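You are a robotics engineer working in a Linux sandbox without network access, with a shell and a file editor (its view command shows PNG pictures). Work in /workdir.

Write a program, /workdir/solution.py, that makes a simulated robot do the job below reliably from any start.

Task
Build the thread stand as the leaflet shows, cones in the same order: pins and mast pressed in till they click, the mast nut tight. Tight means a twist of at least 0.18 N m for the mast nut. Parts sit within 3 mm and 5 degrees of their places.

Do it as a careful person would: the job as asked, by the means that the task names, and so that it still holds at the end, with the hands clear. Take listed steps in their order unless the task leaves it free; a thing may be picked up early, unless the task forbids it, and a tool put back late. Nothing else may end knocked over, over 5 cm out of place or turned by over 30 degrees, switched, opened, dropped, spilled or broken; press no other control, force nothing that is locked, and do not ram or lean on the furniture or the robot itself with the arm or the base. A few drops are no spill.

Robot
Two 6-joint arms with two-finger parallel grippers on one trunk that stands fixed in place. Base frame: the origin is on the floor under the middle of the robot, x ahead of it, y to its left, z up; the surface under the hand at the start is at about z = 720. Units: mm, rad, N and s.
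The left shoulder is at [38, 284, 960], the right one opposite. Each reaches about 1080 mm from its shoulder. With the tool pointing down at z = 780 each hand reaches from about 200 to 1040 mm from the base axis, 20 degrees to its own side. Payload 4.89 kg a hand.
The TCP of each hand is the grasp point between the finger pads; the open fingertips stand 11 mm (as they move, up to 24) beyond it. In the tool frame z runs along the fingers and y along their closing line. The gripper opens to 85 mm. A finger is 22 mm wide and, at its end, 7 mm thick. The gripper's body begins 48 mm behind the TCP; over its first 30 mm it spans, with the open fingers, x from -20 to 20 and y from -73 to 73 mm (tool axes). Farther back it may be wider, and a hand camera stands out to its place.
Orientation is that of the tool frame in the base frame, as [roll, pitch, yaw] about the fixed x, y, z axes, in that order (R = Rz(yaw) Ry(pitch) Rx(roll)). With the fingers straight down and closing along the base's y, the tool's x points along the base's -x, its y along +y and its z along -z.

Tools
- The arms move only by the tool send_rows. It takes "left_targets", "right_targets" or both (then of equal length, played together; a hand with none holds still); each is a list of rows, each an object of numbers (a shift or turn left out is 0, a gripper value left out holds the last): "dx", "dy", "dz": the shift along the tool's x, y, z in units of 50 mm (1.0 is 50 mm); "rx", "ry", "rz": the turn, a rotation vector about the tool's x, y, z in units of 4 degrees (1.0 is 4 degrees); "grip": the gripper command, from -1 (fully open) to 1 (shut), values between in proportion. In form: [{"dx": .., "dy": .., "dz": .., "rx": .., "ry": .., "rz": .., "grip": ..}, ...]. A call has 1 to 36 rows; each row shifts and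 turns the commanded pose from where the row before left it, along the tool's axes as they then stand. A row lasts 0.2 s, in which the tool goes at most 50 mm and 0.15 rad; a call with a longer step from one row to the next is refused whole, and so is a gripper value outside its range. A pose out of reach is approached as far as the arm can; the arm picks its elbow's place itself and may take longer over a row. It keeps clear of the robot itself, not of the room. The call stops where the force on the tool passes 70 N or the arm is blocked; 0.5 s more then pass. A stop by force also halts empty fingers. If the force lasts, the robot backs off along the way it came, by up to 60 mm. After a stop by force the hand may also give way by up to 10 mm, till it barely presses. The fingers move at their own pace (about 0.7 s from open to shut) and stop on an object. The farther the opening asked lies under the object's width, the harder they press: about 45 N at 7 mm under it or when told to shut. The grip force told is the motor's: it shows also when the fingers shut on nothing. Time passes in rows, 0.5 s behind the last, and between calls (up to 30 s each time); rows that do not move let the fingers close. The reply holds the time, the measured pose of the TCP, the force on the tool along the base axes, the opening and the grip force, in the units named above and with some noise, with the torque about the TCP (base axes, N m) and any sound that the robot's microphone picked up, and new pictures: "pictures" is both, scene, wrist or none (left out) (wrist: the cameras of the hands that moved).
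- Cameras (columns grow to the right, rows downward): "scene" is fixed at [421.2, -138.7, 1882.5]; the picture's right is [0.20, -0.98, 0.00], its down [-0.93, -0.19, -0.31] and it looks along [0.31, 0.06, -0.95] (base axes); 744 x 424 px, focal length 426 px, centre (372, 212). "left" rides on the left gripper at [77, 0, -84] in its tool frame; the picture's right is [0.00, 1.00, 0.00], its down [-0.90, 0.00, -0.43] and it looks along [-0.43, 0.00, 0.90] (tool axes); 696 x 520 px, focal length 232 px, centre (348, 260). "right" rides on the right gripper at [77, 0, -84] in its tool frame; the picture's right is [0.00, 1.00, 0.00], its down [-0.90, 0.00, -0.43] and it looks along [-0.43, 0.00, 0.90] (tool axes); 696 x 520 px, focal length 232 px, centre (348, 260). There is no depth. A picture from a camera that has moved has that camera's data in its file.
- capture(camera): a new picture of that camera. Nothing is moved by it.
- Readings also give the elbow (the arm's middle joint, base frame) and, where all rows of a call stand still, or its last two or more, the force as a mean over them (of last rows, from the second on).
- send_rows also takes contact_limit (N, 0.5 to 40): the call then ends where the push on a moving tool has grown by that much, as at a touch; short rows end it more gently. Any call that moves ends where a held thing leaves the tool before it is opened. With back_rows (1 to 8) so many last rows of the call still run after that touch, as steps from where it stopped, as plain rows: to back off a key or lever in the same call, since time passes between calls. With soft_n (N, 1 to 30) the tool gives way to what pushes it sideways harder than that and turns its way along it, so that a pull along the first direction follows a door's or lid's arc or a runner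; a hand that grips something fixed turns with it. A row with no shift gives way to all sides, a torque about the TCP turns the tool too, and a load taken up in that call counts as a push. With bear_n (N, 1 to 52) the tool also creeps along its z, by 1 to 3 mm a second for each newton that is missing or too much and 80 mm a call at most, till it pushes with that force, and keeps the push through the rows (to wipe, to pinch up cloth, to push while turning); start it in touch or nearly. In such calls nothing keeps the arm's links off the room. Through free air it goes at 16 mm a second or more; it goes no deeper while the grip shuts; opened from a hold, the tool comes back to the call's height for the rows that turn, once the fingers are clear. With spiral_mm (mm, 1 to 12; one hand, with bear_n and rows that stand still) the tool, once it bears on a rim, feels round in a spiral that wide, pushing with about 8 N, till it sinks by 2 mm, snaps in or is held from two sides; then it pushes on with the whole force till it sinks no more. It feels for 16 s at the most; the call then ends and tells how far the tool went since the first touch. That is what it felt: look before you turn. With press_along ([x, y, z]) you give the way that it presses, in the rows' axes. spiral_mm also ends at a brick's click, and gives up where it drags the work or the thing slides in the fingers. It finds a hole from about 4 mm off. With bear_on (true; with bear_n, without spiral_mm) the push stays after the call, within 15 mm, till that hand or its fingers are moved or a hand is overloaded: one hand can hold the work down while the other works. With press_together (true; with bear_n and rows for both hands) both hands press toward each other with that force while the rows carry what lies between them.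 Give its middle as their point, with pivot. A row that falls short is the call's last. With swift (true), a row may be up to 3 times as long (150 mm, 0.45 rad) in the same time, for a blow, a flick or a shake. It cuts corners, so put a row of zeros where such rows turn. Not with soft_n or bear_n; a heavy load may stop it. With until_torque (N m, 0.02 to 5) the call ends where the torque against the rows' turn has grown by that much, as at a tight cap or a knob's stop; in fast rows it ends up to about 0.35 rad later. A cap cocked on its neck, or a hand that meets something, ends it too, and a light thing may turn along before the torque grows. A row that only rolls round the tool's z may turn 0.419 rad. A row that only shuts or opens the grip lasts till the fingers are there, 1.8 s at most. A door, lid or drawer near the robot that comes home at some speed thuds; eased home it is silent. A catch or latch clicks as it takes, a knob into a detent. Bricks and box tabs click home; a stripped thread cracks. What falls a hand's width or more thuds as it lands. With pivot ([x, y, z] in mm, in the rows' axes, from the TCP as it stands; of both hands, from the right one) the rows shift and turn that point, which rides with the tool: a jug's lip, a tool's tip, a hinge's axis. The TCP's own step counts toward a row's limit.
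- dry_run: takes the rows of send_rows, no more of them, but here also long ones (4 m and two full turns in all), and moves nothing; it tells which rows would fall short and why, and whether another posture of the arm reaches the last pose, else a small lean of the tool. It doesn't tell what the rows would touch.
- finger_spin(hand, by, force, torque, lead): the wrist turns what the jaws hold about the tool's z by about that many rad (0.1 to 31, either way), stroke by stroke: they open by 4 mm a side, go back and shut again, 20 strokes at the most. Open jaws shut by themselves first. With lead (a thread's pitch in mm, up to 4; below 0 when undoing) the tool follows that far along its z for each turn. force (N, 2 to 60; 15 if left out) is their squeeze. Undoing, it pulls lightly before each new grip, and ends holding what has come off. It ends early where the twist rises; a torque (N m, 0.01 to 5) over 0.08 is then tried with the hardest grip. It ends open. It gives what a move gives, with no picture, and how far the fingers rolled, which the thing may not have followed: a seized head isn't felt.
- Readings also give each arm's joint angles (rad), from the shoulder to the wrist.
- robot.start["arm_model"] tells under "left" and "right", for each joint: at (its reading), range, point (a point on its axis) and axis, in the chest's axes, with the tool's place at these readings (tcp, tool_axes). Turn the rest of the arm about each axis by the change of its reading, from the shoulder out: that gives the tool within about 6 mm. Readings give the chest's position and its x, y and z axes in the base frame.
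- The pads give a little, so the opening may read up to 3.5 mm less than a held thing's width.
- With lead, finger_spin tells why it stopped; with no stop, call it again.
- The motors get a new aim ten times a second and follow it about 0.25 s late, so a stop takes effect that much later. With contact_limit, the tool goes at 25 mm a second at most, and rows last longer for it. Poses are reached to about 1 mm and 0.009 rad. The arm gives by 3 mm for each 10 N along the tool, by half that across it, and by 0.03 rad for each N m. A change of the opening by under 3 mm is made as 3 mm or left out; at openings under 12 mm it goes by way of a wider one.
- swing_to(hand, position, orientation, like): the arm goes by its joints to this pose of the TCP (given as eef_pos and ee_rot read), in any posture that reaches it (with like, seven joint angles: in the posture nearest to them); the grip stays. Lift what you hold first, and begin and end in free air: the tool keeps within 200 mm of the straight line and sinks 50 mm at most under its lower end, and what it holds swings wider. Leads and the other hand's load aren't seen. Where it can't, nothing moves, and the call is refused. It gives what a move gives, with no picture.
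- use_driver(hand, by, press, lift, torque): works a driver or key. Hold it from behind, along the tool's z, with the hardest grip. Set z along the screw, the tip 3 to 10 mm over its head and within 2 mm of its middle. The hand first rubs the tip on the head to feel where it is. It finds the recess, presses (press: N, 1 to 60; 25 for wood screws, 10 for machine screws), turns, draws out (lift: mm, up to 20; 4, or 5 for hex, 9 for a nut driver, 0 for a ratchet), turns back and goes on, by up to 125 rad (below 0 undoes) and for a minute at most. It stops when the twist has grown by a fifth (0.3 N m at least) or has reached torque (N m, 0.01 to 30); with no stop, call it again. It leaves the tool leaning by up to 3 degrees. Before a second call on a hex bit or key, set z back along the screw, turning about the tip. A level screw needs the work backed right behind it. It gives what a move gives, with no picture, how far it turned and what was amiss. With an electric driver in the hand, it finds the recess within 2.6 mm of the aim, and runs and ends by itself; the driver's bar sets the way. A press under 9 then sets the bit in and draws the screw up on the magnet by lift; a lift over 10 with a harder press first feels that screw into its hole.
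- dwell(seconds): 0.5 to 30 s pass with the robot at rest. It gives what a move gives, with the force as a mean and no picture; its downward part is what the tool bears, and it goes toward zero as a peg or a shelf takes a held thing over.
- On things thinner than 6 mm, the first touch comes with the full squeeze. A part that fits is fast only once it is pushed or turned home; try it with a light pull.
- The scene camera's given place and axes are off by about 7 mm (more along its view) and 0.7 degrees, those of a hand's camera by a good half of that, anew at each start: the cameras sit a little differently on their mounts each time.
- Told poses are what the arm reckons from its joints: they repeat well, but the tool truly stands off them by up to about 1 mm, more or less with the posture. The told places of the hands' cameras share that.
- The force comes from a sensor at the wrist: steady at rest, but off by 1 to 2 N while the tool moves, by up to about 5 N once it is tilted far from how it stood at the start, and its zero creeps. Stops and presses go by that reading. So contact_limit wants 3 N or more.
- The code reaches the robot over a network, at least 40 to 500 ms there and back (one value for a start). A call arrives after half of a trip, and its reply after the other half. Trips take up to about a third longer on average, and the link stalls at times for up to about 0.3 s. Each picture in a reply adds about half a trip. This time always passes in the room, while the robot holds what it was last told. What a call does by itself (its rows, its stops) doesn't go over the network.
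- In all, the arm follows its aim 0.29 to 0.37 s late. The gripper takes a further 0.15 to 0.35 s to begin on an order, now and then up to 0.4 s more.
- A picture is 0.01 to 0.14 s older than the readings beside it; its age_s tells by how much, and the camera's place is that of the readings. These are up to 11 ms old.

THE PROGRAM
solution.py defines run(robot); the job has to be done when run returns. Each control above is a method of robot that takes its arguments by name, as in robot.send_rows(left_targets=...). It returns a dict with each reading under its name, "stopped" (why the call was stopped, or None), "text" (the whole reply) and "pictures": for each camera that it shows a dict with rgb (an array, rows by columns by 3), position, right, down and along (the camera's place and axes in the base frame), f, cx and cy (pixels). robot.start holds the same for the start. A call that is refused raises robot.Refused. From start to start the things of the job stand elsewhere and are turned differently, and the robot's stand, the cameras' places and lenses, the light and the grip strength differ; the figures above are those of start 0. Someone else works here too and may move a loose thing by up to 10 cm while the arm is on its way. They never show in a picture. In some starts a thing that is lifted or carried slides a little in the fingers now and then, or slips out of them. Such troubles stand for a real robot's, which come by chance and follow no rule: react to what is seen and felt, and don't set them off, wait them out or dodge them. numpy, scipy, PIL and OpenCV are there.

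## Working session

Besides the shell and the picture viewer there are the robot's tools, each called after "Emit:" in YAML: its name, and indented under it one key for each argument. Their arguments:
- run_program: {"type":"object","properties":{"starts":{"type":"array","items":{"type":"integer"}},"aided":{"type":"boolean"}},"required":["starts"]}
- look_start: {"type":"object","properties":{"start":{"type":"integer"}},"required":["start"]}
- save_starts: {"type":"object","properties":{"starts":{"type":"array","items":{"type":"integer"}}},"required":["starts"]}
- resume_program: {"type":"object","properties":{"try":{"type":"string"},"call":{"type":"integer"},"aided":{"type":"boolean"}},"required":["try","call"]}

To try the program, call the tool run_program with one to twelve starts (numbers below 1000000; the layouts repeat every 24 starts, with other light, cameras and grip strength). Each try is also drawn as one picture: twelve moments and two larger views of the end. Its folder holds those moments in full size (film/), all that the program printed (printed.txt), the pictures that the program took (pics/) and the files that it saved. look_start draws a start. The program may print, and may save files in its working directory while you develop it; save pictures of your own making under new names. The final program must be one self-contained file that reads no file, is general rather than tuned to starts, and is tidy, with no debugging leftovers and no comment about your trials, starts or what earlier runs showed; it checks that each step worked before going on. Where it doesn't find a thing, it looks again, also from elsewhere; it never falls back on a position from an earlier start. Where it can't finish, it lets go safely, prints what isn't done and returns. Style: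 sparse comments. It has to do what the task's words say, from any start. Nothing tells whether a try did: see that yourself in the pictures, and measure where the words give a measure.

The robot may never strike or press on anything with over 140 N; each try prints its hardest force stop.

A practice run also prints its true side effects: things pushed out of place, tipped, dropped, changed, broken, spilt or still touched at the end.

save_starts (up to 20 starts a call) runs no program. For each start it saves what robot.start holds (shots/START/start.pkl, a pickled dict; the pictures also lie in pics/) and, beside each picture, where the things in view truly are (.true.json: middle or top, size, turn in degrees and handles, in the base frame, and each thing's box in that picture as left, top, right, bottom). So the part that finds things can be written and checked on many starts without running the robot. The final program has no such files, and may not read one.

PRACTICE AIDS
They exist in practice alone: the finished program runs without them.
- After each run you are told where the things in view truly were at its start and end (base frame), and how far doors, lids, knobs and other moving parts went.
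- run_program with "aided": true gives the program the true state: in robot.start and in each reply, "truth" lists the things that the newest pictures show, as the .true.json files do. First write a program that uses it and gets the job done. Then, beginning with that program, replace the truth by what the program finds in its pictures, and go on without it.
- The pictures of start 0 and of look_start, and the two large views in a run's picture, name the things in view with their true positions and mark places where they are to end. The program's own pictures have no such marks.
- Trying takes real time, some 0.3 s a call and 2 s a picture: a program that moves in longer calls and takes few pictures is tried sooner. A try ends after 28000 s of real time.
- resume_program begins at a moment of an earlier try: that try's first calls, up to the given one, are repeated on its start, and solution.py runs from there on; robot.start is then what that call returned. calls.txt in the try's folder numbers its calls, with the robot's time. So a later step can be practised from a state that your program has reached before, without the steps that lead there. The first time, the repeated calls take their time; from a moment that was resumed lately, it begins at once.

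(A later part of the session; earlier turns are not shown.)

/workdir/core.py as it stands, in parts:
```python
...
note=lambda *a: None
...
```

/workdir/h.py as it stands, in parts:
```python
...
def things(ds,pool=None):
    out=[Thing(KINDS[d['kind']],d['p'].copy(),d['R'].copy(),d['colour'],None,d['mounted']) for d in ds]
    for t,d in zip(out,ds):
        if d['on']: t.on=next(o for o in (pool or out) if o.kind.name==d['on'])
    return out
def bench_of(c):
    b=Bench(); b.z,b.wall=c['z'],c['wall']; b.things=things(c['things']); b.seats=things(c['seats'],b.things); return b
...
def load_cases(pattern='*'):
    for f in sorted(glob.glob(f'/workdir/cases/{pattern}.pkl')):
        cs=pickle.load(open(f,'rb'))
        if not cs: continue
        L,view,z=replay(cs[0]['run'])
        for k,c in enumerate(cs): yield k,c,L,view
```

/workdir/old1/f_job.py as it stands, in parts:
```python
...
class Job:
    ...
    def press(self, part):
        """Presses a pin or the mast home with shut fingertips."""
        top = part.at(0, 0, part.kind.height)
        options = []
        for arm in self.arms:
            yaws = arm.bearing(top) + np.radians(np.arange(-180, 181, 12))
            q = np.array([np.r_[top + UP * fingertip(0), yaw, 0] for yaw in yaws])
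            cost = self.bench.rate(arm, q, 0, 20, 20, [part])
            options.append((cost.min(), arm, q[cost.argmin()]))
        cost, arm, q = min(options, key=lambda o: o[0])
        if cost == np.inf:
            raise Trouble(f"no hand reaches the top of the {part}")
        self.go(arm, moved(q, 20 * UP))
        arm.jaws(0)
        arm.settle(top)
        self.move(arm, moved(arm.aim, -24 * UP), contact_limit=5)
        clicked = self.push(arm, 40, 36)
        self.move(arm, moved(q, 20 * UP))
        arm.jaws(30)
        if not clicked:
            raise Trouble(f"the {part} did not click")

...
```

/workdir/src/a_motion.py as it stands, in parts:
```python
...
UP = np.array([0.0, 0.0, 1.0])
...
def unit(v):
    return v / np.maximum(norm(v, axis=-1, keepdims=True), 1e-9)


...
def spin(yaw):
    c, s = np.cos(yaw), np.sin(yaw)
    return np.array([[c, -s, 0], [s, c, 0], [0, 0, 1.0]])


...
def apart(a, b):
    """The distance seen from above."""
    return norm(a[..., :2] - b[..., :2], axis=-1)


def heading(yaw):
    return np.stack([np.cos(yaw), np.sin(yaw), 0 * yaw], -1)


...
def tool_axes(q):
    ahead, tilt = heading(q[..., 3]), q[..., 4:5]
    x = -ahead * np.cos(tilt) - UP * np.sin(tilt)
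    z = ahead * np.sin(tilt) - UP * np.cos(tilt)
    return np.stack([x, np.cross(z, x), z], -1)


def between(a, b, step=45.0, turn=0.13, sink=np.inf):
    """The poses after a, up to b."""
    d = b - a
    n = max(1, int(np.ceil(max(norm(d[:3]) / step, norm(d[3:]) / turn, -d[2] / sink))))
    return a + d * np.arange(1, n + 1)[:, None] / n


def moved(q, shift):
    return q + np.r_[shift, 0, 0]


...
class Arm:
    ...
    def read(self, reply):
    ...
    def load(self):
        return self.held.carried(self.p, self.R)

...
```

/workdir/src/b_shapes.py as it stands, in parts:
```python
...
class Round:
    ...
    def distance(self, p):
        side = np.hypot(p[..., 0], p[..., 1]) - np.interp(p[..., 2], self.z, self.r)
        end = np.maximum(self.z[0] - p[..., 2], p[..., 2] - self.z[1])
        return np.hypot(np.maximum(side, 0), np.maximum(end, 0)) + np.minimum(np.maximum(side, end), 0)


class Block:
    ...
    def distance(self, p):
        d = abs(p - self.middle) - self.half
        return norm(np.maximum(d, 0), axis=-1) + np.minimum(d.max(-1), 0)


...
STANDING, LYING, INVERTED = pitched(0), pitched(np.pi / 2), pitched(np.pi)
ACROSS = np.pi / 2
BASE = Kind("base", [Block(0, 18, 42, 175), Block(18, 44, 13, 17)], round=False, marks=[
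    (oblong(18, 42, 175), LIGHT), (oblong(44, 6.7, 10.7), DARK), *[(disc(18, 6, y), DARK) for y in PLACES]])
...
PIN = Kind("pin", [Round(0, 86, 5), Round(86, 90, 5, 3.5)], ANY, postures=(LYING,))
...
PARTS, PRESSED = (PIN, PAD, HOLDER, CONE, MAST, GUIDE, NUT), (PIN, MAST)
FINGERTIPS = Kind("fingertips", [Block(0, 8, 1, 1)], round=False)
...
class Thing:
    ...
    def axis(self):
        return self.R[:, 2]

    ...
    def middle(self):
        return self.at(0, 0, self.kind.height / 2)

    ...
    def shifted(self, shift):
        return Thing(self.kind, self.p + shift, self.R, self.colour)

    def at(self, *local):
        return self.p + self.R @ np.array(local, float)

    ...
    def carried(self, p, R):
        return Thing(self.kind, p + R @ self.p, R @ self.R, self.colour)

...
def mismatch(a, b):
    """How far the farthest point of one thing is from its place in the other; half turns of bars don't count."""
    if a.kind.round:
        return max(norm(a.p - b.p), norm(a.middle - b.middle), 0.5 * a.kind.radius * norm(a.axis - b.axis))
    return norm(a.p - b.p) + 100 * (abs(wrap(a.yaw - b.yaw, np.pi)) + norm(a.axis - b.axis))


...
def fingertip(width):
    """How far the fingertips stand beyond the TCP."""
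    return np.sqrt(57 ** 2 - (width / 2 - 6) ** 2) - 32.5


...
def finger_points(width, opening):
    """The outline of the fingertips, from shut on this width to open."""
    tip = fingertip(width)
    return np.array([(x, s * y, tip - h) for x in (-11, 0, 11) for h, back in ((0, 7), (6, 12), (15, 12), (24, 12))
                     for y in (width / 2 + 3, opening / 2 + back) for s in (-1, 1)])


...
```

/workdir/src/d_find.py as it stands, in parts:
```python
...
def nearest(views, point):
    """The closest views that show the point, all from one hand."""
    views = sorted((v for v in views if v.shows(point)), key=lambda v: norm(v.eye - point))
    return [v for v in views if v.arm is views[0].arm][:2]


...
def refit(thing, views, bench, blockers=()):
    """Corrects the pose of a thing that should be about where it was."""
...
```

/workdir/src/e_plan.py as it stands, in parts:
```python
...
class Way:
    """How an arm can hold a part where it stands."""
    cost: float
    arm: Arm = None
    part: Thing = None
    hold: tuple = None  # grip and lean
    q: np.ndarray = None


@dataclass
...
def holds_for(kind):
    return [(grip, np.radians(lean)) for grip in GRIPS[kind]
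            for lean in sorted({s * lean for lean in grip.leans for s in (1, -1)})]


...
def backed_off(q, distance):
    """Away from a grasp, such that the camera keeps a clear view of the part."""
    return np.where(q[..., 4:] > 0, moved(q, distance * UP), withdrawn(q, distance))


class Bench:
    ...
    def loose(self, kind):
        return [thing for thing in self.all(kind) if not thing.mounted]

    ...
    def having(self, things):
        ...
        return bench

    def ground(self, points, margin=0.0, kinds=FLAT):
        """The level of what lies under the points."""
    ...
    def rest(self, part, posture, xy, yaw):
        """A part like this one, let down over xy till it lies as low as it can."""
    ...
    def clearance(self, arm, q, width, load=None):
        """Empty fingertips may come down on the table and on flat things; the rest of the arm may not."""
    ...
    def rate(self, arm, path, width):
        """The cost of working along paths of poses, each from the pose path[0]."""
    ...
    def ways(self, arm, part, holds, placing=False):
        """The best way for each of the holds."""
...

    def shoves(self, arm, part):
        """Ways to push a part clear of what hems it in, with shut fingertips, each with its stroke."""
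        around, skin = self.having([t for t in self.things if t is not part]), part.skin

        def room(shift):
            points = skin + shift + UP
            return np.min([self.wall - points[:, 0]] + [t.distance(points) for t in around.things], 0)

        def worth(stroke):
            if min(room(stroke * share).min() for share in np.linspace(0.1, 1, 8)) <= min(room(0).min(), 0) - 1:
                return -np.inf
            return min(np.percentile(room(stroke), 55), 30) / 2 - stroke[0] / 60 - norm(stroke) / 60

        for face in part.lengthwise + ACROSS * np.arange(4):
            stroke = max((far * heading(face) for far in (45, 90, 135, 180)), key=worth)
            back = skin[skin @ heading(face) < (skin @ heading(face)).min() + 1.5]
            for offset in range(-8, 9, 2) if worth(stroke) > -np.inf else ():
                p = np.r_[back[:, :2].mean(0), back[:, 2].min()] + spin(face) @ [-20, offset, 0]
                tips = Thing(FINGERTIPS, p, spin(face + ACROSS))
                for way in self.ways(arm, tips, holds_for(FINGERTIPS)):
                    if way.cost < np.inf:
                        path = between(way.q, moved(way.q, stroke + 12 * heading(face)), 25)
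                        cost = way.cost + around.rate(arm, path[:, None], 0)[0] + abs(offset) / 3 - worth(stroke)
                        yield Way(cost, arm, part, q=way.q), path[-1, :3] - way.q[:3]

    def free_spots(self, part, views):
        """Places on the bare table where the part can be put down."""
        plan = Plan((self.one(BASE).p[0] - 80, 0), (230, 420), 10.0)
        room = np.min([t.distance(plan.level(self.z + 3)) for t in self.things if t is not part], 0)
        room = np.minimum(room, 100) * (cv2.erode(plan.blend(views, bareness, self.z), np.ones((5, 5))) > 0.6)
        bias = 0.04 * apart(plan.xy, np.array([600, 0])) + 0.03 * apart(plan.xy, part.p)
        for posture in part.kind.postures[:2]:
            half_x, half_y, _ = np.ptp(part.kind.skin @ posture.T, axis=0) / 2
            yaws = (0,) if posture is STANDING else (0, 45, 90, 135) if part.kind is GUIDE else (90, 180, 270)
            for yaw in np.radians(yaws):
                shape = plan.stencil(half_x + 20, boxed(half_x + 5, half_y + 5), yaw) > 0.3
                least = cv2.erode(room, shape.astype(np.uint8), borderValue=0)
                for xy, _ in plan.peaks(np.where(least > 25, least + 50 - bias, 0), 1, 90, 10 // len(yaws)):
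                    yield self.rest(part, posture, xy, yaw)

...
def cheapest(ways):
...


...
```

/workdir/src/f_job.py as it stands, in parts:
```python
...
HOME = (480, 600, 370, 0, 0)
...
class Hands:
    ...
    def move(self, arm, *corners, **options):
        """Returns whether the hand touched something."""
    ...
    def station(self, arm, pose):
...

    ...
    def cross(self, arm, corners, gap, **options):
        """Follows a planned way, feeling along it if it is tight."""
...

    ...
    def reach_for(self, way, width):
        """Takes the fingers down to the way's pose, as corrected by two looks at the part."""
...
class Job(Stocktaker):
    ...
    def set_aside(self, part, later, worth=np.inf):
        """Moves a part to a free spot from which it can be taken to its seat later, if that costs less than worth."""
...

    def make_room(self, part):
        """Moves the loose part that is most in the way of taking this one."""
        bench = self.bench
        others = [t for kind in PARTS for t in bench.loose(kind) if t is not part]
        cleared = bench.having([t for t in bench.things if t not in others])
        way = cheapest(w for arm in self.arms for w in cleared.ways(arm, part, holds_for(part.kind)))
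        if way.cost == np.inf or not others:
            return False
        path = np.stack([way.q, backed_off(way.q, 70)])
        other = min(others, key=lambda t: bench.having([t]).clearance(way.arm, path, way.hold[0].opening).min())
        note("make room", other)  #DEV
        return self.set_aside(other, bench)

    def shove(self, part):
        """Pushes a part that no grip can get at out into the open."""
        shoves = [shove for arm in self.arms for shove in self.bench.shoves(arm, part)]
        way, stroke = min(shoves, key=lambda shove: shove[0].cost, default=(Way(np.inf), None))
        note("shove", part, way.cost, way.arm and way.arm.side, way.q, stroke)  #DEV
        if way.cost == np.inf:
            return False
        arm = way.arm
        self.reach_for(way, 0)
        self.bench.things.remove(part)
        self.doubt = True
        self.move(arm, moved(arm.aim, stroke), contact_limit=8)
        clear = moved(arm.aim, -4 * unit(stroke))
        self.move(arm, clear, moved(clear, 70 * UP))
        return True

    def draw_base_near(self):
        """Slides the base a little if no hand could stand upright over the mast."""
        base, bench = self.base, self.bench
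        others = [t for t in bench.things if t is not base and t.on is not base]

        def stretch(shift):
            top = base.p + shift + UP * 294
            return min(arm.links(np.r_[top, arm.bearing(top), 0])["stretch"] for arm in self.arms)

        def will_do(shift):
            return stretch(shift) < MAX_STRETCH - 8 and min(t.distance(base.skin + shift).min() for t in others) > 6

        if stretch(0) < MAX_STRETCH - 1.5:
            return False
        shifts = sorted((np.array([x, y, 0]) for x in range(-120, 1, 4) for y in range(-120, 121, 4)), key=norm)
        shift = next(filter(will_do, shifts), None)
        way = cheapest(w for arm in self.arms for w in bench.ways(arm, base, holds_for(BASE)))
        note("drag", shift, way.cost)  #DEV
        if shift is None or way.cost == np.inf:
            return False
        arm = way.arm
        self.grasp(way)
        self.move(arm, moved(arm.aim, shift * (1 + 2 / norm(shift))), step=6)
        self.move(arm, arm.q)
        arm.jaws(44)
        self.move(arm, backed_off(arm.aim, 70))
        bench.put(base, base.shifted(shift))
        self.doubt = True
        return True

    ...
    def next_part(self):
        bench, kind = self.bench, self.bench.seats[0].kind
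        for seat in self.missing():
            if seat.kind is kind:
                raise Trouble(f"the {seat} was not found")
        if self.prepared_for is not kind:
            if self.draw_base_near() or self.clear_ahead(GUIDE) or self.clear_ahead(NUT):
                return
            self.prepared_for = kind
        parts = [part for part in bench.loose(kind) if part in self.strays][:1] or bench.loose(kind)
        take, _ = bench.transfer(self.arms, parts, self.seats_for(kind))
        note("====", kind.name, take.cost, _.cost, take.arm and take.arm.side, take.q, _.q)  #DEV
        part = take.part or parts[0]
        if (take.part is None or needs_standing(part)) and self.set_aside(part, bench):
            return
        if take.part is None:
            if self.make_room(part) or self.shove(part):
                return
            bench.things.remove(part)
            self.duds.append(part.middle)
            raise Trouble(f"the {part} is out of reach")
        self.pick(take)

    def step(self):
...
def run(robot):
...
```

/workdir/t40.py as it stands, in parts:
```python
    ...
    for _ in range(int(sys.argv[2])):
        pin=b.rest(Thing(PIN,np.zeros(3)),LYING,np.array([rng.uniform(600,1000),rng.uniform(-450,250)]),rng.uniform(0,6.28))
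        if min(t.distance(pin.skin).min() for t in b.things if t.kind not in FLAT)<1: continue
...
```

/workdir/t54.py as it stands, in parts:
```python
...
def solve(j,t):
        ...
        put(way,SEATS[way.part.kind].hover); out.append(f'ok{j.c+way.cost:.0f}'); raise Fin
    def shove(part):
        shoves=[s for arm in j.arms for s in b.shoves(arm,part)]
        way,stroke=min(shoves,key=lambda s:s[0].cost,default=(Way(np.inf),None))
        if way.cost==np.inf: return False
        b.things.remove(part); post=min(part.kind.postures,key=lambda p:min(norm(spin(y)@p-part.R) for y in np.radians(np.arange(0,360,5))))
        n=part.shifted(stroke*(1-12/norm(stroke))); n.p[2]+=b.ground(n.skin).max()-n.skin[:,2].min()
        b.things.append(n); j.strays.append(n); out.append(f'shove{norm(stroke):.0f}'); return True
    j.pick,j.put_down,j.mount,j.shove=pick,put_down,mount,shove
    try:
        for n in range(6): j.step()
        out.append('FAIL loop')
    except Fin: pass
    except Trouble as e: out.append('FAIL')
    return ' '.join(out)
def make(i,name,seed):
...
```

View /workdir/v/a.png

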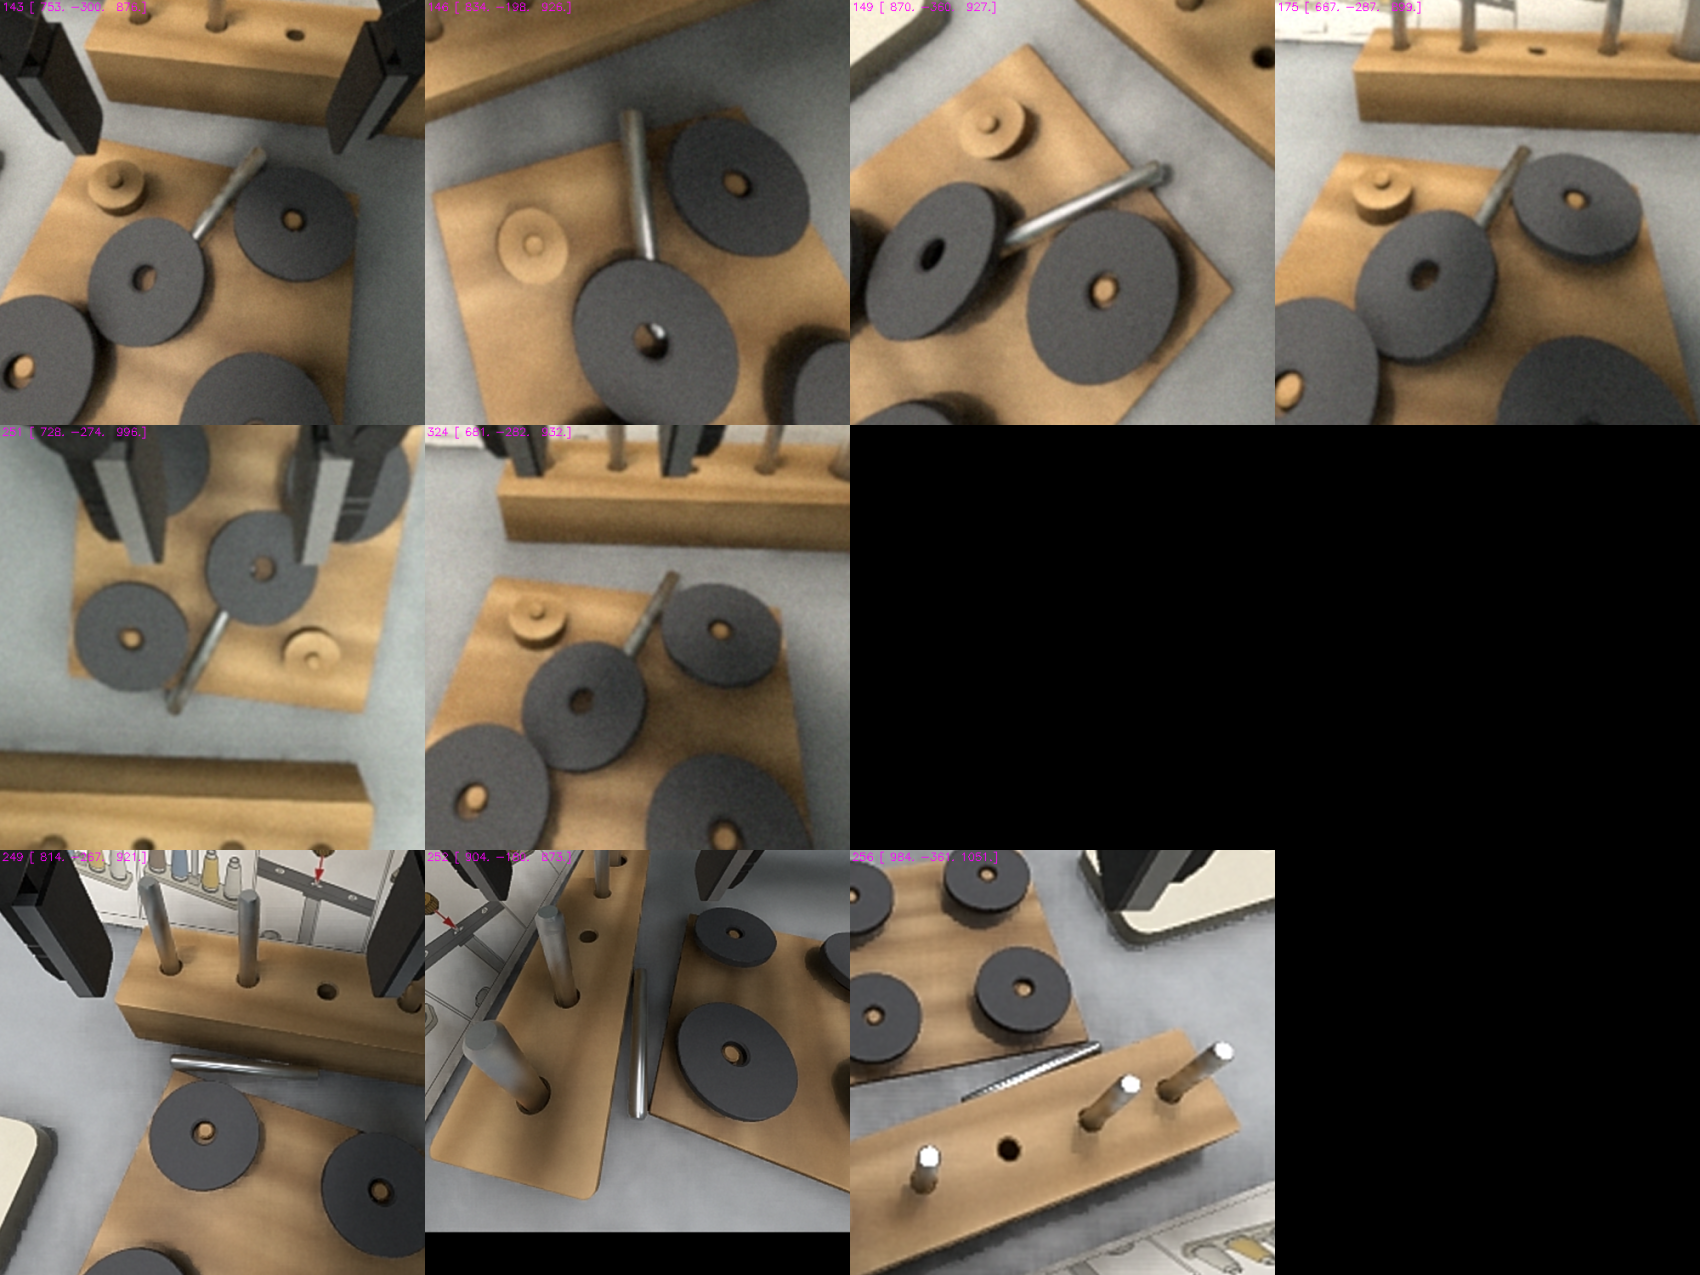

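```bash
cd /workdir && export OMP_NUM_THREADS=1; cat rp1.log rp2.log; ps aux | grep rp.py | grep -v grep | cut -c1-200; grep -E "^(68|171|246|320) .*stock" runs/031_start188/notes.txt | sed 's/array//g' | cut -c1-420; grep pruned runs/031_start188/notes.txt | head; cat t8.py | head -40
```

```text
031_start186 8 cases
031_start182 13 cases
031_start184 ended Done() 963 964
031_start184 11 cases
68 t128 stock [('base', ([798.,  19.])), ('pin', ([ 919., -223.])), ('pin', ([ 920., -268.])), ('pin', ([ 921., -313.])), ('pin', ([ 922., -358.])), ('mast', ([ 923., -408.])), ('pad', ([ 737., -228.])), ('pad', ([ 822., -235.])), ('pad', ([ 730., -318.])), ('pad', ([ 815., -326.])), ('holder', ([639., 328.])), ('holder', ([718., 253.])), ('holder', ([796., 455.])), ('holder', ([922., 432.])), ('white cone', ([614., 
171 t375 stock [('base', ([798.,  19.])), ('pin', ([ 919., -224.])), ('pin', ([ 920., -269.])), ('pin', ([ 922., -359.])), ('mast', ([ 924., -409.])), ('pad', ([ 737., -228.])), ('pad', ([ 822., -235.])), ('pad', ([ 730., -318.])), ('pad', ([ 815., -326.])), ('holder', ([639., 328.])), ('holder', ([718., 253.])), ('holder', ([796., 455.])), ('holder', ([922., 432.])), ('white cone', ([614., 236.])), ('blue cone', ([9
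246 t546 stock [('base', ([798.,  19.])), ('pin', ([ 919., -224.])), ('pin', ([ 920., -269.])), ('pin', ([ 922., -359.])), ('mast', ([ 924., -409.])), ('pad', ([ 737., -228.])), ('pad', ([ 822., -235.])), ('pad', ([ 730., -318.])), ('pad', ([ 815., -326.])), ('holder', ([639., 328.])), ('holder', ([718., 253.])), ('holder', ([796., 455.])), ('holder', ([922., 432.])), ('white cone', ([614., 236.])), ('blue cone', ([9
320 t713 stock [('base', ([798.,  19.])), ('pin', ([ 919., -224.])), ('pin', ([ 920., -268.])), ('pin', ([ 922., -358.])), ('mast', ([ 924., -408.])), ('pad', ([ 737., -228.])), ('pad', ([ 822., -235.])), ('pad', ([ 730., -318.])), ('pad', ([ 815., -326.])), ('holder', ([639., 328.])), ('holder', ([718., 253.])), ('holder', ([796., 455.])), ('holder', ([922., 432.])), ('white cone', ([614., 236.])), ('blue cone', ([9
from core import *
import sys
from multiprocessing import Pool
W=pickle.load(open('worlds.pkl','rb'))
start=dev.log(11)[0][2]
def job(i):
    w=W[i]; j=Job(FakeRobot(start)); b=j.bench; T=lambda k,n:[Thing(k,p.copy(),R,c) for p,R,c in w[n]]
    b.z=w['base'][0][0][2]; b.put(j.base,T(BASE,'base')[0])
    b.things=[j.base]+T(RACK,'rack')+T(LEAFLET,'leaflet')+T(GUIDE,'guide')+T(PAD,'pad')[:4]+T(HOLDER,'holder')[:4]+T(NUT,'nut')[:1]
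    leaf=b.one(LEAFLET); b.wall=1115; g=b.one(GUIDE)
    b.things+=[c for c in T(CONE,'cone') if leaf.distance(c.p)>20][:4]+pad_board(b.all(PAD),b.z)
    b.things+=[Thing(CRADLE,g.at(0,0,-18),g.R)]+[Thing(TRESTLE,g.at(0,y,-18),g.R) for y in (-82,82)]
    r=b.one(RACK); b.things+=j.rack_places(PIN,r)+j.rack_places(MAST,r)
    arms,V,_=calibrated(24+i); j.views=V['left'][:4]+V['right'][:4]; j.stock=[1]
    return j
def sim(i):
    j=job(i); b=j.bench; out=[]; t0=time.time(); gaps=[]
    def at(arm,q): arm.q=q.copy(); arm.aim=q.copy(); arm.p=q[:3].copy(); arm.R=tool_axes(q)
    def route(arm,goal,w):
        if arm.held:
            t=time.time(); c,gap=b.low_route(arm,goal); h=[arm.held.carried(q[:3],tool_axes(q)).to_world(arm.held.kind.skin)[:,2].min()-b.z for q in c]
            out.append(f'(n{len(c)} h{np.median(h):.0f}-{max(h):.0f} g{gap:.0f} {time.time()-t:.0f}s)')
        else: a,d,gap=b.route(arm,goal,w)
        gaps.append(gap); at(arm,goal)
        if gap<5: out.append(f'GAP{gap:.0f}')
    def pick(way):
        arm=way.arm; 
        for o in j.arms:
            if o is not arm and o.aim[2]<1050: route(o,j.station(o,HOME),o.width)
        arm.width=way.hold[0].opening; route(arm,backed_off(way.q,70),arm.width); at(arm,way.q); arm.width=way.hold[0].width
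        arm.held,arm.hold=as_held(way.part,way.hold[0],arm),way.hold; b.things.remove(way.part); at(arm,moved(way.q,UP*b.rise(way.part))); j.c=way.cost
    def put(way,h):
        arm=way.arm; route(arm,holding(arm,way.part,way.q[3],h),arm.width); q=holding(arm,way.part,way.q[3],0); arm.held=None; arm.width+=12; at(arm,withdrawn(q,b.way_out(way.part)))
    def put_down(way): put(way,20); b.things.append(way.part); out.append(f'[{way.part.kind.name}>{way.part.p[:2].round()} {j.c+way.cost:.0f}]')
    def mount(arm):
        way=cheapest(w for s in b.seats if str(s)==str(arm.held) for w in b.ways(arm,s,[arm.hold],True))
        put(way,SEATS[way.part.kind].hover); b.fill(way.part); out.append(f'{way.part.kind.name[:2]}{arm.side[0]}{np.degrees(way.q[4]):.0f}/{j.c+way.cost:.0f}')
    j.pick,j.put_down,j.mount=pick,put_down,mount
    j.grasp=lambda way:out.append('DRAG'); j.move=lambda *a,**k:None; j.review=lambda:None
    for a in j.arms: a.table=720; a.jaws=lambda w:None; at(a,j.station(a,HOME))
```

```bash
cd /workdir && export OMP_NUM_THREADS=1; kill 14310; cat > t72.py <<'EOF'
# planner sweep over pins that have rolled up against something. argv: n [layouts]
import t54
from t54 import *
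_sample=t54.sample
def sample(j,part,seat,rng):
    b=j.bench
    def free(t):
        sk=t.skin+UP*.3
        return sk[:,0].max()<b.wall and min(o.distance(sk).min() for o in b.things)>0
    for _ in range(300):
        t=_sample(j,part,seat,rng)
        if t.p[2]>b.z+6 or abs(t.axis[2])>.02 or not free(t): continue
        d=unit(np.cross(UP,t.axis))*rng.choice([-1,1]); far=rng.uniform(20,200)
        for s in range(int(far)):
            if not free(t.shifted(d)): break
            t=t.shifted(d)
        else: continue
        if rng.uniform()<.7:
            sk=t.skin; c=sk[np.min([o.distance(sk+UP*.3) for o in b.things],0).argmin()]*[1,1,0]
            sg=np.sign(np.cross(t.middle-c,d)[2])
            for s in range(60):
                R=spin(sg*.015); n=t.carried(c-R@c-d*.04,R)
                if not free(n): break
                t=n
        if abs(t.middle[1])<620 and t.middle[0]>420: return t
t54.sample=sample
def one(a):
    j,t=make(*a); t0=time.time()
    if t is None: return f'{a} none'
    near=[str(o) for o in j.bench.things if o.distance(t.skin).min()<12]
    d=f'{a} at {t.middle[:2].round()} ax{t.axis[:2].round(2)} {near}'
    return f'{d} -> {solve(j,t)} {time.time()-t0:.0f}s'
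if __name__=='__main__':
    if os.environ.get('CASES'): jobs=eval(os.environ['CASES'])
    else: jobs=[(i,'pin',s) for i in ([int(a) for a in sys.argv[2:]] or range(24)) for s in range(int(sys.argv[1]))]
    with Pool(2) as p:
        for l in p.imap(one,jobs): print(l,flush=True)
EOF
sleep 1; pkill -f "rp.py 031_start180"; timeout 570 python t72.py 3 > tmp/sw0.log 2>&1; cat tmp/sw0.log | cut -c1-170
```

```text
(0, 'pin', 0) at [ 889. -238.] ax[ 0.04 -1.  ] ['rack'] -> aside(pi 10) ok3 17s
(0, 'pin', 1) at [ 808. -311.] ax[-0.77  0.64] ['pad board'] -> ok13 2s
(0, 'pin', 2) at [ 845. -195.] ax[-0.03 -1.  ] ['base'] -> shove102 ok4 14s
(1, 'pin', 0) at [ 795. -307.] ax[0.63 0.78] ['pad board'] -> ok7 3s
(1, 'pin', 1) at [ 772. -411.] ax[-0.09  1.  ] ['pad board'] -> aside(pi 12) ok3 21s
(1, 'pin', 2) at [ 857. -298.] ax[-0.12 -0.99] ['rack'] -> shove192 ok9 11s
(2, 'pin', 0) at [726.   9.] ax[-0.53  0.85] ['base', 'guide'] -> ok16 2s
(2, 'pin', 1) at [748. -53.] ax[0. 1.] ['base'] -> shove57 aside(pi 9) ok3 43s
(2, 'pin', 2) at [ 891. -169.] ax[ 0.23 -0.97] ['rack'] -> aside(pi 5) ok3 38s
(3, 'pin', 0) at [ 889. -293.] ax[-0.47 -0.88] ['rack'] -> ok11 3s
(3, 'pin', 1) at [ 844. -143.] ax[0.01 1.  ] ['base'] -> shove192 ok4 9s
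(3, 'pin', 2) at [ 898. -327.] ax[0.11 0.99] ['rack'] -> shove102 ok5 11s
(4, 'pin', 0) at [ 820. -187.] ax[-1.    0.07] ['pad board'] -> shove192 ok3 20s
(4, 'pin', 1) at [ 907. -241.] ax[0.14 0.99] ['rack'] -> ok14 3s
(4, 'pin', 2) at [845. -31.] ax[-0.01 -1.  ] ['base'] -> shove57 shove57 shove57 shove57 shove57 shove57 FAIL loop 66s
(5, 'pin', 0) at [ 876. -277.] ax[ 0.2  -0.98] ['rack'] -> FAIL 10s
(5, 'pin', 1) at [ 974. -108.] ax[0.74 0.67] ['leaflet'] -> aside(pi 11) ok3 42s
(5, 'pin', 2) at [ 974. -151.] ax[0.04 1.  ] ['leaflet'] -> shove57 shove57 FAIL 15s
(6, 'pin', 0) at [ 888. -218.] ax[-0.71 -0.71] ['rack'] -> aside(pi 11) ok3 34s
(6, 'pin', 1) at [ 938. -123.] ax[0.03 1.  ] ['leaflet'] -> shove102 aside(pi 11) ok3 34s
(6, 'pin', 2) at [ 802. -209.] ax[-0.21  0.98] ['base'] -> ok16 2s
(7, 'pin', 0) at [ 773. -224.] ax[ 0.81 -0.59] ['pad board'] -> aside(pi 1) ok3 32s
(7, 'pin', 1) at [793. -56.] ax[-0.01  1.  ] ['base'] -> shove102 ok6 17s
(7, 'pin', 2) at [ 857. -132.] ax[0.12 0.99] ['rack'] -> shove57 ok4 13s
(8, 'pin', 0) at [895. -73.] ax[ 0.92 -0.4 ] ['brown cone'] -> aside(co 1) aside(pi 1) ok3 105s
(8, 'pin', 1) at [863. -56.] ax[ 0.82 -0.58] ['brown cone'] -> aside(pi 13) ok3 26s
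(8, 'pin', 2) at [ 795. -163.] ax[-0.02  1.  ] ['base'] -> shove102 aside(pi 13) ok3 48s
(9, 'pin', 0) at [871.  61.] ax[-0.88  0.48] ['nut'] -> ok16 3s
(9, 'pin', 1) at [812. -22.] ax[0.34 0.94] ['base'] -> ok8 3s
(9, 'pin', 2) at [ 900. -132.] ax[0.64 0.77] ['rack', 'leaflet'] -> aside(pi 6) ok3 39s
(10, 'pin', 0) at [ 881. -223.] ax[ 1.   -0.09] ['rack'] -> aside(pi 11) ok3 19s
(10, 'pin', 1) at [ 802. -261.] ax[1.   0.02] ['base'] -> ok8 2s
(10, 'pin', 2) at [ 794. -241.] ax[0.02 1.  ] ['base'] -> aside(pi 11) ok3 29s
(11, 'pin', 0) at [ 886. -233.] ax[ 0.13 -0.99] ['rack'] -> aside(pi 15) ok3 21s
(11, 'pin', 1) at [663.  12.] ax[0.96 0.29] ['guide', 'cradle', 'trestle'] -> ok4 2s
(11, 'pin', 2) at [675. -42.] ax[-0.31  0.95] ['cradle', 'trestle'] -> shove147 ok16 10s
(12, 'pin', 0) at [706. 115.] ax[ 0.02 -1.  ] ['yellow cone'] -> aside(pi 11) ok3 41s
(12, 'pin', 1) at [ 559. -155.] ax[0.99 0.12] ['guide', 'cradle', 'trestle'] -> aside(pi 11) ok3 20s
(12, 'pin', 2) at [ 866. -156.] ax[ 0.57 -0.82] ['holder'] -> ok8 3s
(13, 'pin', 0) at [ 903. -209.] ax[-0.94 -0.34] ['holder'] -> ok6 2s
(13, 'pin', 1) at [1001. -215.] ax[-0.01 -1.  ] ['leaflet'] -> shove57 shove57 FAIL 13s
(13, 'pin', 2) at [ 998. -311.] ax[-0.05 -1.  ] ['leaflet'] -> FAIL 4s
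(14, 'pin', 0) at [890. 246.] ax[-0.98  0.2 ] ['brown cone'] -> GAP-1 aside(pi 9) ok3 38s
(14, 'pin', 1) at [882. 251.] ax[ 0.96 -0.29] ['brown cone'] -> aside(co 0) aside(pi 11) ok3 53s
(14, 'pin', 2) at [844. -21.] ax[0. 1.] ['base'] -> shove57 shove192 aside(pi 3) ok3 23s
(15, 'pin', 0) at [ 849. -219.] ax[-0.13 -0.99] ['base', 'pad board'] -> ok11 2s
(15, 'pin', 1) at [ 977. -276.] ax[-0.01  1.  ] ['leaflet'] -> shove57 shove57 shove57 FAIL 11s
(15, 'pin', 2) at [ 970. -197.] ax[0.13 0.99] ['leaflet'] -> aside(pi 28) ok3 10s
(16, 'pin', 0) at [883.  19.] ax[-0.94 -0.35] ['base', 'holder'] -> ok7 1s
(16, 'pin', 1) at [750.   6.] ax[0.01 1.  ] ['base'] -> shove147 ok3 7s
(16, 'pin', 2) at [ 959. -224.] ax[-0.26 -0.97] ['rack', 'leaflet'] -> FAIL 3s
(17, 'pin', 0) at [ 899. -193.] ax[0.88 0.48] ['rack'] -> aside(pi 15) ok3 16s
(17, 'pin', 1) at [ 877. -160.] ax[-0.51  0.86] ['rack'] -> ok9 1s
(17, 'pin', 2) at [844.  81.] ax[-0.01  1.  ] ['base'] -> shove147 ok7 5s
(18, 'pin', 0) at [560. 292.] ax[-0.88 -0.47] ['white cone'] -> ok5 2s
(18, 'pin', 1) at [ 849. -169.] ax[0.01 1.  ] ['pad board'] -> shove192 ok5 6s
(18, 'pin', 2) at [845.  46.] ax[0. 1.] ['base'] -> shove57 shove57 shove57 shove57 shove57 shove57 FAIL loop 24s
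(19, 'pin', 0) at [ 865. -173.] ax[-0.06 -1.  ] ['rack'] -> aside(pi 10) ok3 21s
(19, 'pin', 1) at [ 912. -147.] ax[-0.93 -0.36] ['rack', 'leaflet'] -> FAIL 4s
```

```bash
cd /workdir && export OMP_NUM_THREADS=1; python - <<'EOF'
p='src/e_plan.py'; s=open(p).read()
a=s.index('    def shoves(self, arm, part):'); b=s.index('    def free_spots(')
s=s[:a]+'''    def shoves(self, arms, part):
        """Ways to push a part clear of what hems it in, with shut fingertips, each with its stroke."""
        around, skin, runs = self.having([t for t in self.things if t is not part]), part.skin, np.arange(0, 290, 12)
        for turn, slant in [(90, 0), (270, 0), *itertools.product((0, 180), (0, -7, 7, -14, 14))]:
            face = part.lengthwise + np.radians(turn + slant)
            strokes = runs[:, None] * heading(face)
            points = skin + UP + strokes[:, None]
            room = np.min([self.wall - points[..., 0]] + [t.distance(points) for t in around.things], 0)
            worth = np.minimum(np.percentile(room, 55, axis=1), 30) / 2 - (strokes[:, 0] + runs) / 100 - abs(slant) / 5
            jammed = np.logical_or.accumulate(room.min(1) < min(room[0].min(), 0) - 1 - runs / 25)
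            worth[jammed | (runs < 40)] = -np.inf
            back = skin[skin @ heading(face) < (skin @ heading(face)).min() + 4]
            behind = np.r_[back[:, :2].mean(0), back[:, 2].min()] - 20 * heading(face)
            for arm, offset in itertools.product(arms, range(-12, 13, 2)) if worth.max() > -np.inf else ():
                tips = Thing(FINGERTIPS, behind + offset * heading(face + ACROSS), spin(face + ACROSS))
                for way in self.ways(arm, tips, holds_for(FINGERTIPS)):
                    across, _, along = (behind + 7 * UP - way.q[:3]) @ tool_axes(way.q)
                    if way.cost < np.inf and abs(across) < 12.5 and along < fingertip(0):
                        path = way.q + np.pad(strokes + 12 * heading(face), ((0, 0), (0, 2)))
                        outline = path[:, None, :3] + finger_points(0, 0) @ tool_axes(way.q).T
                        scrapes = (around.ground(outline, 0.5) > outline[..., 2]).any(1)
                        cost = np.maximum.accumulate(np.where(scrapes, np.inf, around.rate(arm, path[None], 0))) - worth
                        total = way.cost + cost.min() + abs(across) / 3
                        yield Way(total, arm, part, q=way.q), path[cost.argmin(), :3] - way.q[:3]

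'''+s[b:]
open(p,'w').write(s)
p='src/f_job.py'; s=open(p).read()
s=s.replace('''        shoves = [shove for arm in self.arms for shove in self.bench.shoves(arm, part)]
''','''        shoves = self.bench.shoves(self.arms, part)
''')
open(p,'w').write(s)
p='t54.py'; s=open(p).read()
s=s.replace("shoves=[s for arm in j.arms for s in b.shoves(arm,part)]","shoves=b.shoves(j.arms,part)")
open(p,'w').write(s)
EOF
cat rp2.log; ps aux | grep rp.py | grep -v grep | cut -c1-200
export CASES="[(i,'pin',s) for i,s in ((4,2),(5,0),(5,2),(13,1),(13,2),(15,1),(16,2),(18,2),(19,1),(0,2),(1,2),(2,1),(3,1),(3,2),(4,0),(6,1),(7,1),(7,2),(8,2),(11,2),(14,2),(16,1),(17,2),(18,1))]"; timeout 570 python t72.py 2>&1 | cut -c1-170
```

```text
031_start184 ended Done() 963 964
031_start184 11 cases
031_start188 ended Done() 1059 1060
031_start188 14 cases
031_start180 ended Done() 949 950
031_start180 12 cases
(4, 'pin', 2) at [845. -31.] ax[-0.01 -1.  ] ['base'] -> shove300 ok13 11s
(5, 'pin', 0) at [ 876. -277.] ax[ 0.2  -0.98] ['rack'] -> shove192 ok12 9s
(5, 'pin', 2) at [ 974. -151.] ax[0.04 1.  ] ['leaflet'] -> shove60 shove60 FAIL 14s
(13, 'pin', 1) at [1001. -215.] ax[-0.01 -1.  ] ['leaflet'] -> shove84 ok17 5s
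(13, 'pin', 2) at [ 998. -311.] ax[-0.05 -1.  ] ['leaflet'] -> FAIL 3s
(15, 'pin', 1) at [ 977. -276.] ax[-0.01  1.  ] ['leaflet'] -> shove60 shove60 shove60 shove60 FAIL 18s
(16, 'pin', 2) at [ 959. -224.] ax[-0.26 -0.97] ['rack', 'leaflet'] -> FAIL 3s
(18, 'pin', 2) at [845.  46.] ax[0. 1.] ['base'] -> shove228 ok3 6s
(19, 'pin', 1) at [ 912. -147.] ax[-0.93 -0.36] ['rack', 'leaflet'] -> shove60 FAIL 10s
(0, 'pin', 2) at [ 845. -195.] ax[-0.03 -1.  ] ['base'] -> shove84 ok4 8s
(1, 'pin', 2) at [ 857. -298.] ax[-0.12 -0.99] ['rack'] -> shove96 ok11 6s
(2, 'pin', 1) at [748. -53.] ax[0. 1.] ['base'] -> shove132 ok5 8s
(3, 'pin', 1) at [ 844. -143.] ax[0.01 1.  ] ['base'] -> shove204 ok4 7s
(3, 'pin', 2) at [ 898. -327.] ax[0.11 0.99] ['rack'] -> shove96 ok5 5s
(4, 'pin', 0) at [ 820. -187.] ax[-1.    0.07] ['pad board'] -> shove180 ok3 9s
(6, 'pin', 1) at [ 938. -123.] ax[0.03 1.  ] ['leaflet'] -> shove60 ok10 5s
(7, 'pin', 1) at [793. -56.] ax[-0.01  1.  ] ['base'] -> shove96 ok7 8s
(7, 'pin', 2) at [ 857. -132.] ax[0.12 0.99] ['rack'] -> shove60 ok3 7s
(8, 'pin', 2) at [ 795. -163.] ax[-0.02  1.  ] ['base'] -> shove168 ok26 8s
(11, 'pin', 2) at [675. -42.] ax[-0.31  0.95] ['cradle', 'trestle'] -> shove72 ok12 11s
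(14, 'pin', 2) at [844. -21.] ax[0. 1.] ['base'] -> shove240 aside(pi 3) ok3 25s
(16, 'pin', 1) at [750.   6.] ax[0.01 1.  ] ['base'] -> shove120 ok3 9s
(17, 'pin', 2) at [844.  81.] ax[-0.01  1.  ] ['base'] -> shove144 ok5 8s
(18, 'pin', 1) at [ 849. -169.] ax[0.01 1.  ] ['pad board'] -> shove168 ok6 9s
```

```bash
cd /workdir && export OMP_NUM_THREADS=1; cat > t73.py <<'EOF'
import t72
from t72 import *
import h
def real(run,k,mid=None,ax=None):
    c=pickle.load(open(f'cases/{run}.pkl','rb'))[k]; i=int(run[-3:])%24
    j=job(i); b=h.bench_of(c); j.bench=b; j.base=b.one(BASE)
    for a in j.arms: a.table=720; a.jaws=lambda w:None; at(a,j.station(a,HOME))
    if mid is None: return j,h.things([{**c['adopted'],'on':None}])[0]
    return j,b.rest(PIN,LYING,np.array(mid,float),ax)
def get(a):
    if a[0]=='r': return real(*a[1:])
    return make(*a)
def one(a):
    j,t=get(a); b=j.bench; b.things.append(t); out=f'{a} {t.middle.round()} '
    others=[x for kind in PARTS for x in b.loose(kind) if x is not t]
    for bb in (b,b.having([x for x in b.things if x not in others])):
        g=cheapest(w for arm in j.arms for w in bb.ways(arm,t,holds_for(PIN)))
        way,stroke=min(bb.shoves(j.arms,t),key=lambda s:s[0].cost,default=(Way(np.inf),np.zeros(3)))
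        out+=f'| grip {g.cost:.0f} shove {way.cost:.0f} {way.q} {stroke.round()}'
    return out
REAL=[('r','031_start182',1),('r','031_start182',2),('r','031_start186',0,(981,-58),np.pi/2),('r','031_start188',0),('r','031_start186',0,(981,-120),np.pi/2)]
if __name__=='__main__':
    with Pool(2) as p:
        for l in p.imap(one,[(i,'pin',s) for i,s in ((5,2),(13,2),(15,1),(16,2),(19,1))]+REAL): print(l,flush=True)
EOF
timeout 570 python t73.py 2>&1 | cut -c1-260
```

```text
(5, 'pin', 2) [ 974. -151.  725.] | grip inf shove 6 [963.79 -85.07 749.61  -0.04   0.35] [ -3. -60.   0.]| grip inf shove 6 [963.79 -85.07 749.61  -0.04   0.35] [ -3. -60.   0.]
(13, 'pin', 2) [ 998. -311.  725.] | grip inf shove inf [ 988.96 -244.94  747.91   -0.05    0.35] [ -1. -12.   0.]| grip inf shove inf [ 988.96 -244.94  747.91   -0.05    0.35] [ -1. -12.   0.]
(15, 'pin', 1) [ 977. -276.  725.] | grip inf shove 9 [ 966.35 -210.89  749.5     0.01    0.35] [  0. -60.   0.]| grip inf shove 4 [ 968.28 -342.19  745.69    0.13    0.  ] [-20. 155.   0.]
(16, 'pin', 2) [ 959. -224.  725.] | grip inf shove inf None [0. 0. 0.]| grip inf shove inf None [0. 0. 0.]
(19, 'pin', 1) [ 912. -147.  725.] | grip inf shove 5 [ 846.88 -159.25  746.7    -1.21    0.  ] [56. 21.  0.]| grip inf shove 5 [ 846.88 -159.25  746.7    -1.21    0.  ] [56. 21.  0.]
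('r', '031_start182', 1) [ 894. -208.  725.] | grip inf shove inf [ 894.52 -273.47  748.89    0.1     0.  ] [-1. 12.  0.]| grip inf shove -3 [ 894.52 -273.47  748.89    0.1     0.  ] [-6. 60.  0.]
('r', '031_start182', 2) [ 898. -248.  725.] | grip inf shove inf [ 892.86 -313.45  748.89    0.1     0.  ] [-1. 12.  0.]| grip inf shove -1 [ 892.86 -313.45  748.89    0.1     0.  ] [-10.  96.   0.]
multiprocessing.pool.RemoteTraceback: 
"""
Traceback (most recent call last):
  File "/workdir/t73.py", line 14, in one
    j,t=get(a); b=j.bench; b.things.append(t); out=f'{a} {t.middle.round()} '
        ~~~^^^
  File "/workdir/t73.py", line 11, in get
    if a[0]=='r': return real(*a[1:])
                         ~~~~^^^^^^^^
  File "/workdir/t73.py", line 9, in real
    return j,b.rest(PIN,LYING,np.array(mid,float),ax)
             ~~~~~~^^^^^^^^^^^^^^^^^^^^^^^^^^^^^^^^^^
  File "/workdir/src/e_plan.py", line 161, in rest
    steepest = 45 if part.kind.radius > 140 else 24
                     ^^^^^^^^^
AttributeError: 'Kind' object has no attribute 'kind'
"""

The above exception was the direct cause of the following exception:

Traceback (most recent call last):
  File "/workdir/t73.py", line 24, in <module>
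    for l in p.imap(one,[(i,'pin',s) for i,s in ((5,2),(13,2),(15,1),(16,2),(19,1))]+REAL): print(l,flush=True)
             ~~~~~~^^^^^^^^^^^^^^^^^^^^^^^^^^^^^^^^^^^^^^^^^^^^^^^^^^^^^^^^^^^^^^^^^^^^^^^
AttributeError: 'Kind' object has no attribute 'kind'
```

```bash
cd /workdir && export OMP_NUM_THREADS=1; python - <<'EOF'
p='src/e_plan.py'; s=open(p).read()
s=s.replace('''    hold: tuple = None  # grip and lean
    q: np.ndarray = None
''','''    hold: tuple = None  # grip and lean
    q: np.ndarray = None
    stroke: tuple = (0, 0, 0)  # if it pushes the part
''')
s=s.replace('''    """How an arm can hold a part where it stands."""''','''    """How an arm can hold or push a part where it stands."""''')
s=s.replace('''with shut fingertips, each with its stroke."""''','''with shut fingertips."""''')
s=s.replace('''                        total = way.cost + cost.min() + abs(across) / 3
                        yield Way(total, arm, part, q=way.q), path[cost.argmin(), :3] - way.q[:3]
''','''                        stroke = path[cost.argmin(), :3] - way.q[:3]
                        yield Way(way.cost + cost.min() + abs(across) / 3, arm, part, way.hold, way.q, stroke)
''')
open(p,'w').write(s)
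p='src/f_job.py'; s=open(p).read()
a=s.index('    def make_room(self, part):'); b=s.index('    def draw_base_near')
s=s[:a]+'''    def make_room(self, way, others):
        """Moves the one of these parts that is most in the way."""
        if way.cost == np.inf or not others:
            return False
        path = np.r_[[backed_off(way.q, 70), way.q], between(way.q, moved(way.q, way.stroke), 15)]
        other = min(others, key=lambda t: self.bench.having([t]).clearance(way.arm, path, way.hold[0].opening).min())
        note("make room", other)  #DEV
        return self.set_aside(other, self.bench)

    def shove(self, way):
        note("shove", way.part, way.cost, way.arm and way.arm.side, way.q, way.stroke)  #DEV
        if way.cost == np.inf:
            return False
        arm = way.arm
        self.reach_for(way, 0)
        self.bench.things.remove(way.part)
        self.doubt = True
        self.move(arm, moved(arm.aim, way.stroke), contact_limit=8)
        clear = moved(arm.aim, -4 * unit(way.stroke))
        self.move(arm, clear, moved(clear, 70 * UP))
        return True

    def dislodge(self, part):
        """Clears the way to a part that no grip can get at, or pushes it out into the open."""
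        bench = self.bench
        others = [t for kind in PARTS for t in bench.loose(kind) if t is not part]
        cleared = bench.having([t for t in bench.things if t not in others])
        grip = cheapest(w for arm in self.arms for w in cleared.ways(arm, part, holds_for(part.kind)))
        if self.make_room(grip, others):
            return True
        shove, free_shove = (cheapest(b.shoves(self.arms, part)) for b in (bench, cleared))
        return free_shove.cost < shove.cost - 4 and self.make_room(free_shove, others) or self.shove(shove)

'''+s[b:]
s=s.replace('''        part = take.part or parts[0]
        if (take''','''        part = take.part or parts[0]
        failures = sum(apart(q, part.middle) < 80 for q in bench.failed)
        if failures % 3 == 2 and not (part.upright or part.on) and self.shove(cheapest(bench.shoves(self.arms, part))):
            return
        if (take''')
s=s.replace("if self.make_room(part) or self.shove(part):","if self.dislodge(part):")
open(p,'w').write(s)
p='t54.py'; s=open(p).read()
s=s.replace("""    def shove(part):
        shoves=b.shoves(j.arms,part)
        way,stroke=min(shoves,key=lambda s:s[0].cost,default=(Way(np.inf),None))
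""","""    def shove(way):
        part,stroke=way.part,way.stroke
""").replace("for n in range(6): j.step()","for n in range(9): j.step()")
open(p,'w').write(s)
p='t73.py'; s=open(p).read()
s=s.replace("b.rest(PIN,LYING","b.rest(Thing(PIN,np.zeros(3)),LYING")
a=s.index("def one(a):"); b=s.index("REAL=")
s=s[:a]+"""def one(a):
    j,t=get(a); t0=time.time()
    return f'{a} {t.middle.round()} {solve(j,t)} {time.time()-t0:.0f}s'
"""+s[b:]
s=s.replace("((5,2),(13,2),(15,1),(16,2),(19,1))","((15,1),)")
open(p,'w').write(s)
EOF
timeout 570 python t73.py 2>&1 | cut -c1-260
cat > t74.py <<'EOF'
# presence of known loose parts at reviews
from h import *
import sys
for k,c,L,view in load_cases(sys.argv[1]):
    if not c['earlier'] or k>int(sys.argv[2]): continue
    b=bench_of(c); views=[view(i) for i in c['views']]; out=[]
    for t in b.things:
        if t.kind in PARTS and not t.on:
            near=nearest(views,t.middle)
            f,m=refit(t,near,b,[x for x in b.things if x.kind in PARTS and x is not t])
            out.append((round(m,2),str(t),round(mismatch(f,t),1)))
    print(c['run'][-3:],k,[(float(m),n,float(d)) for m,n,d in sorted(out) if m<.6 or d>4],flush=True)
EOF
python t74.py '031_start188' 1
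```

```text
(15, 'pin', 1) [ 977. -276.  725.] aside(ma 3) shove156 ok18 37s
('r', '031_start182', 1) [ 894. -208.  725.] aside(pa 1) shove60 ok5 28s
('r', '031_start182', 2) [ 898. -248.  725.] aside(pa 1) shove96 ok5 21s
('r', '031_start186', 0, (981, -58), 1.5707963267948966) [981. -58. 725.] aside(ho 1) shove60 aside(pi 4) shove60 ok3 70s
('r', '031_start188', 0) [ 819. -286.  729.] ok16 1s
('r', '031_start186', 0, (981, -120), 1.5707963267948966) [ 981. -120.  725.] aside(pi 4) shove60 ok3 33s
188 0 [(0.36, 'pad', 6.6), (0.43, 'pad', 2.4), (0.46, 'pad', 2.3)]
188 1 [(0.29, 'pad', 5.7), (0.43, 'pad', 2.9), (0.44, 'pad', 2.0)]
```

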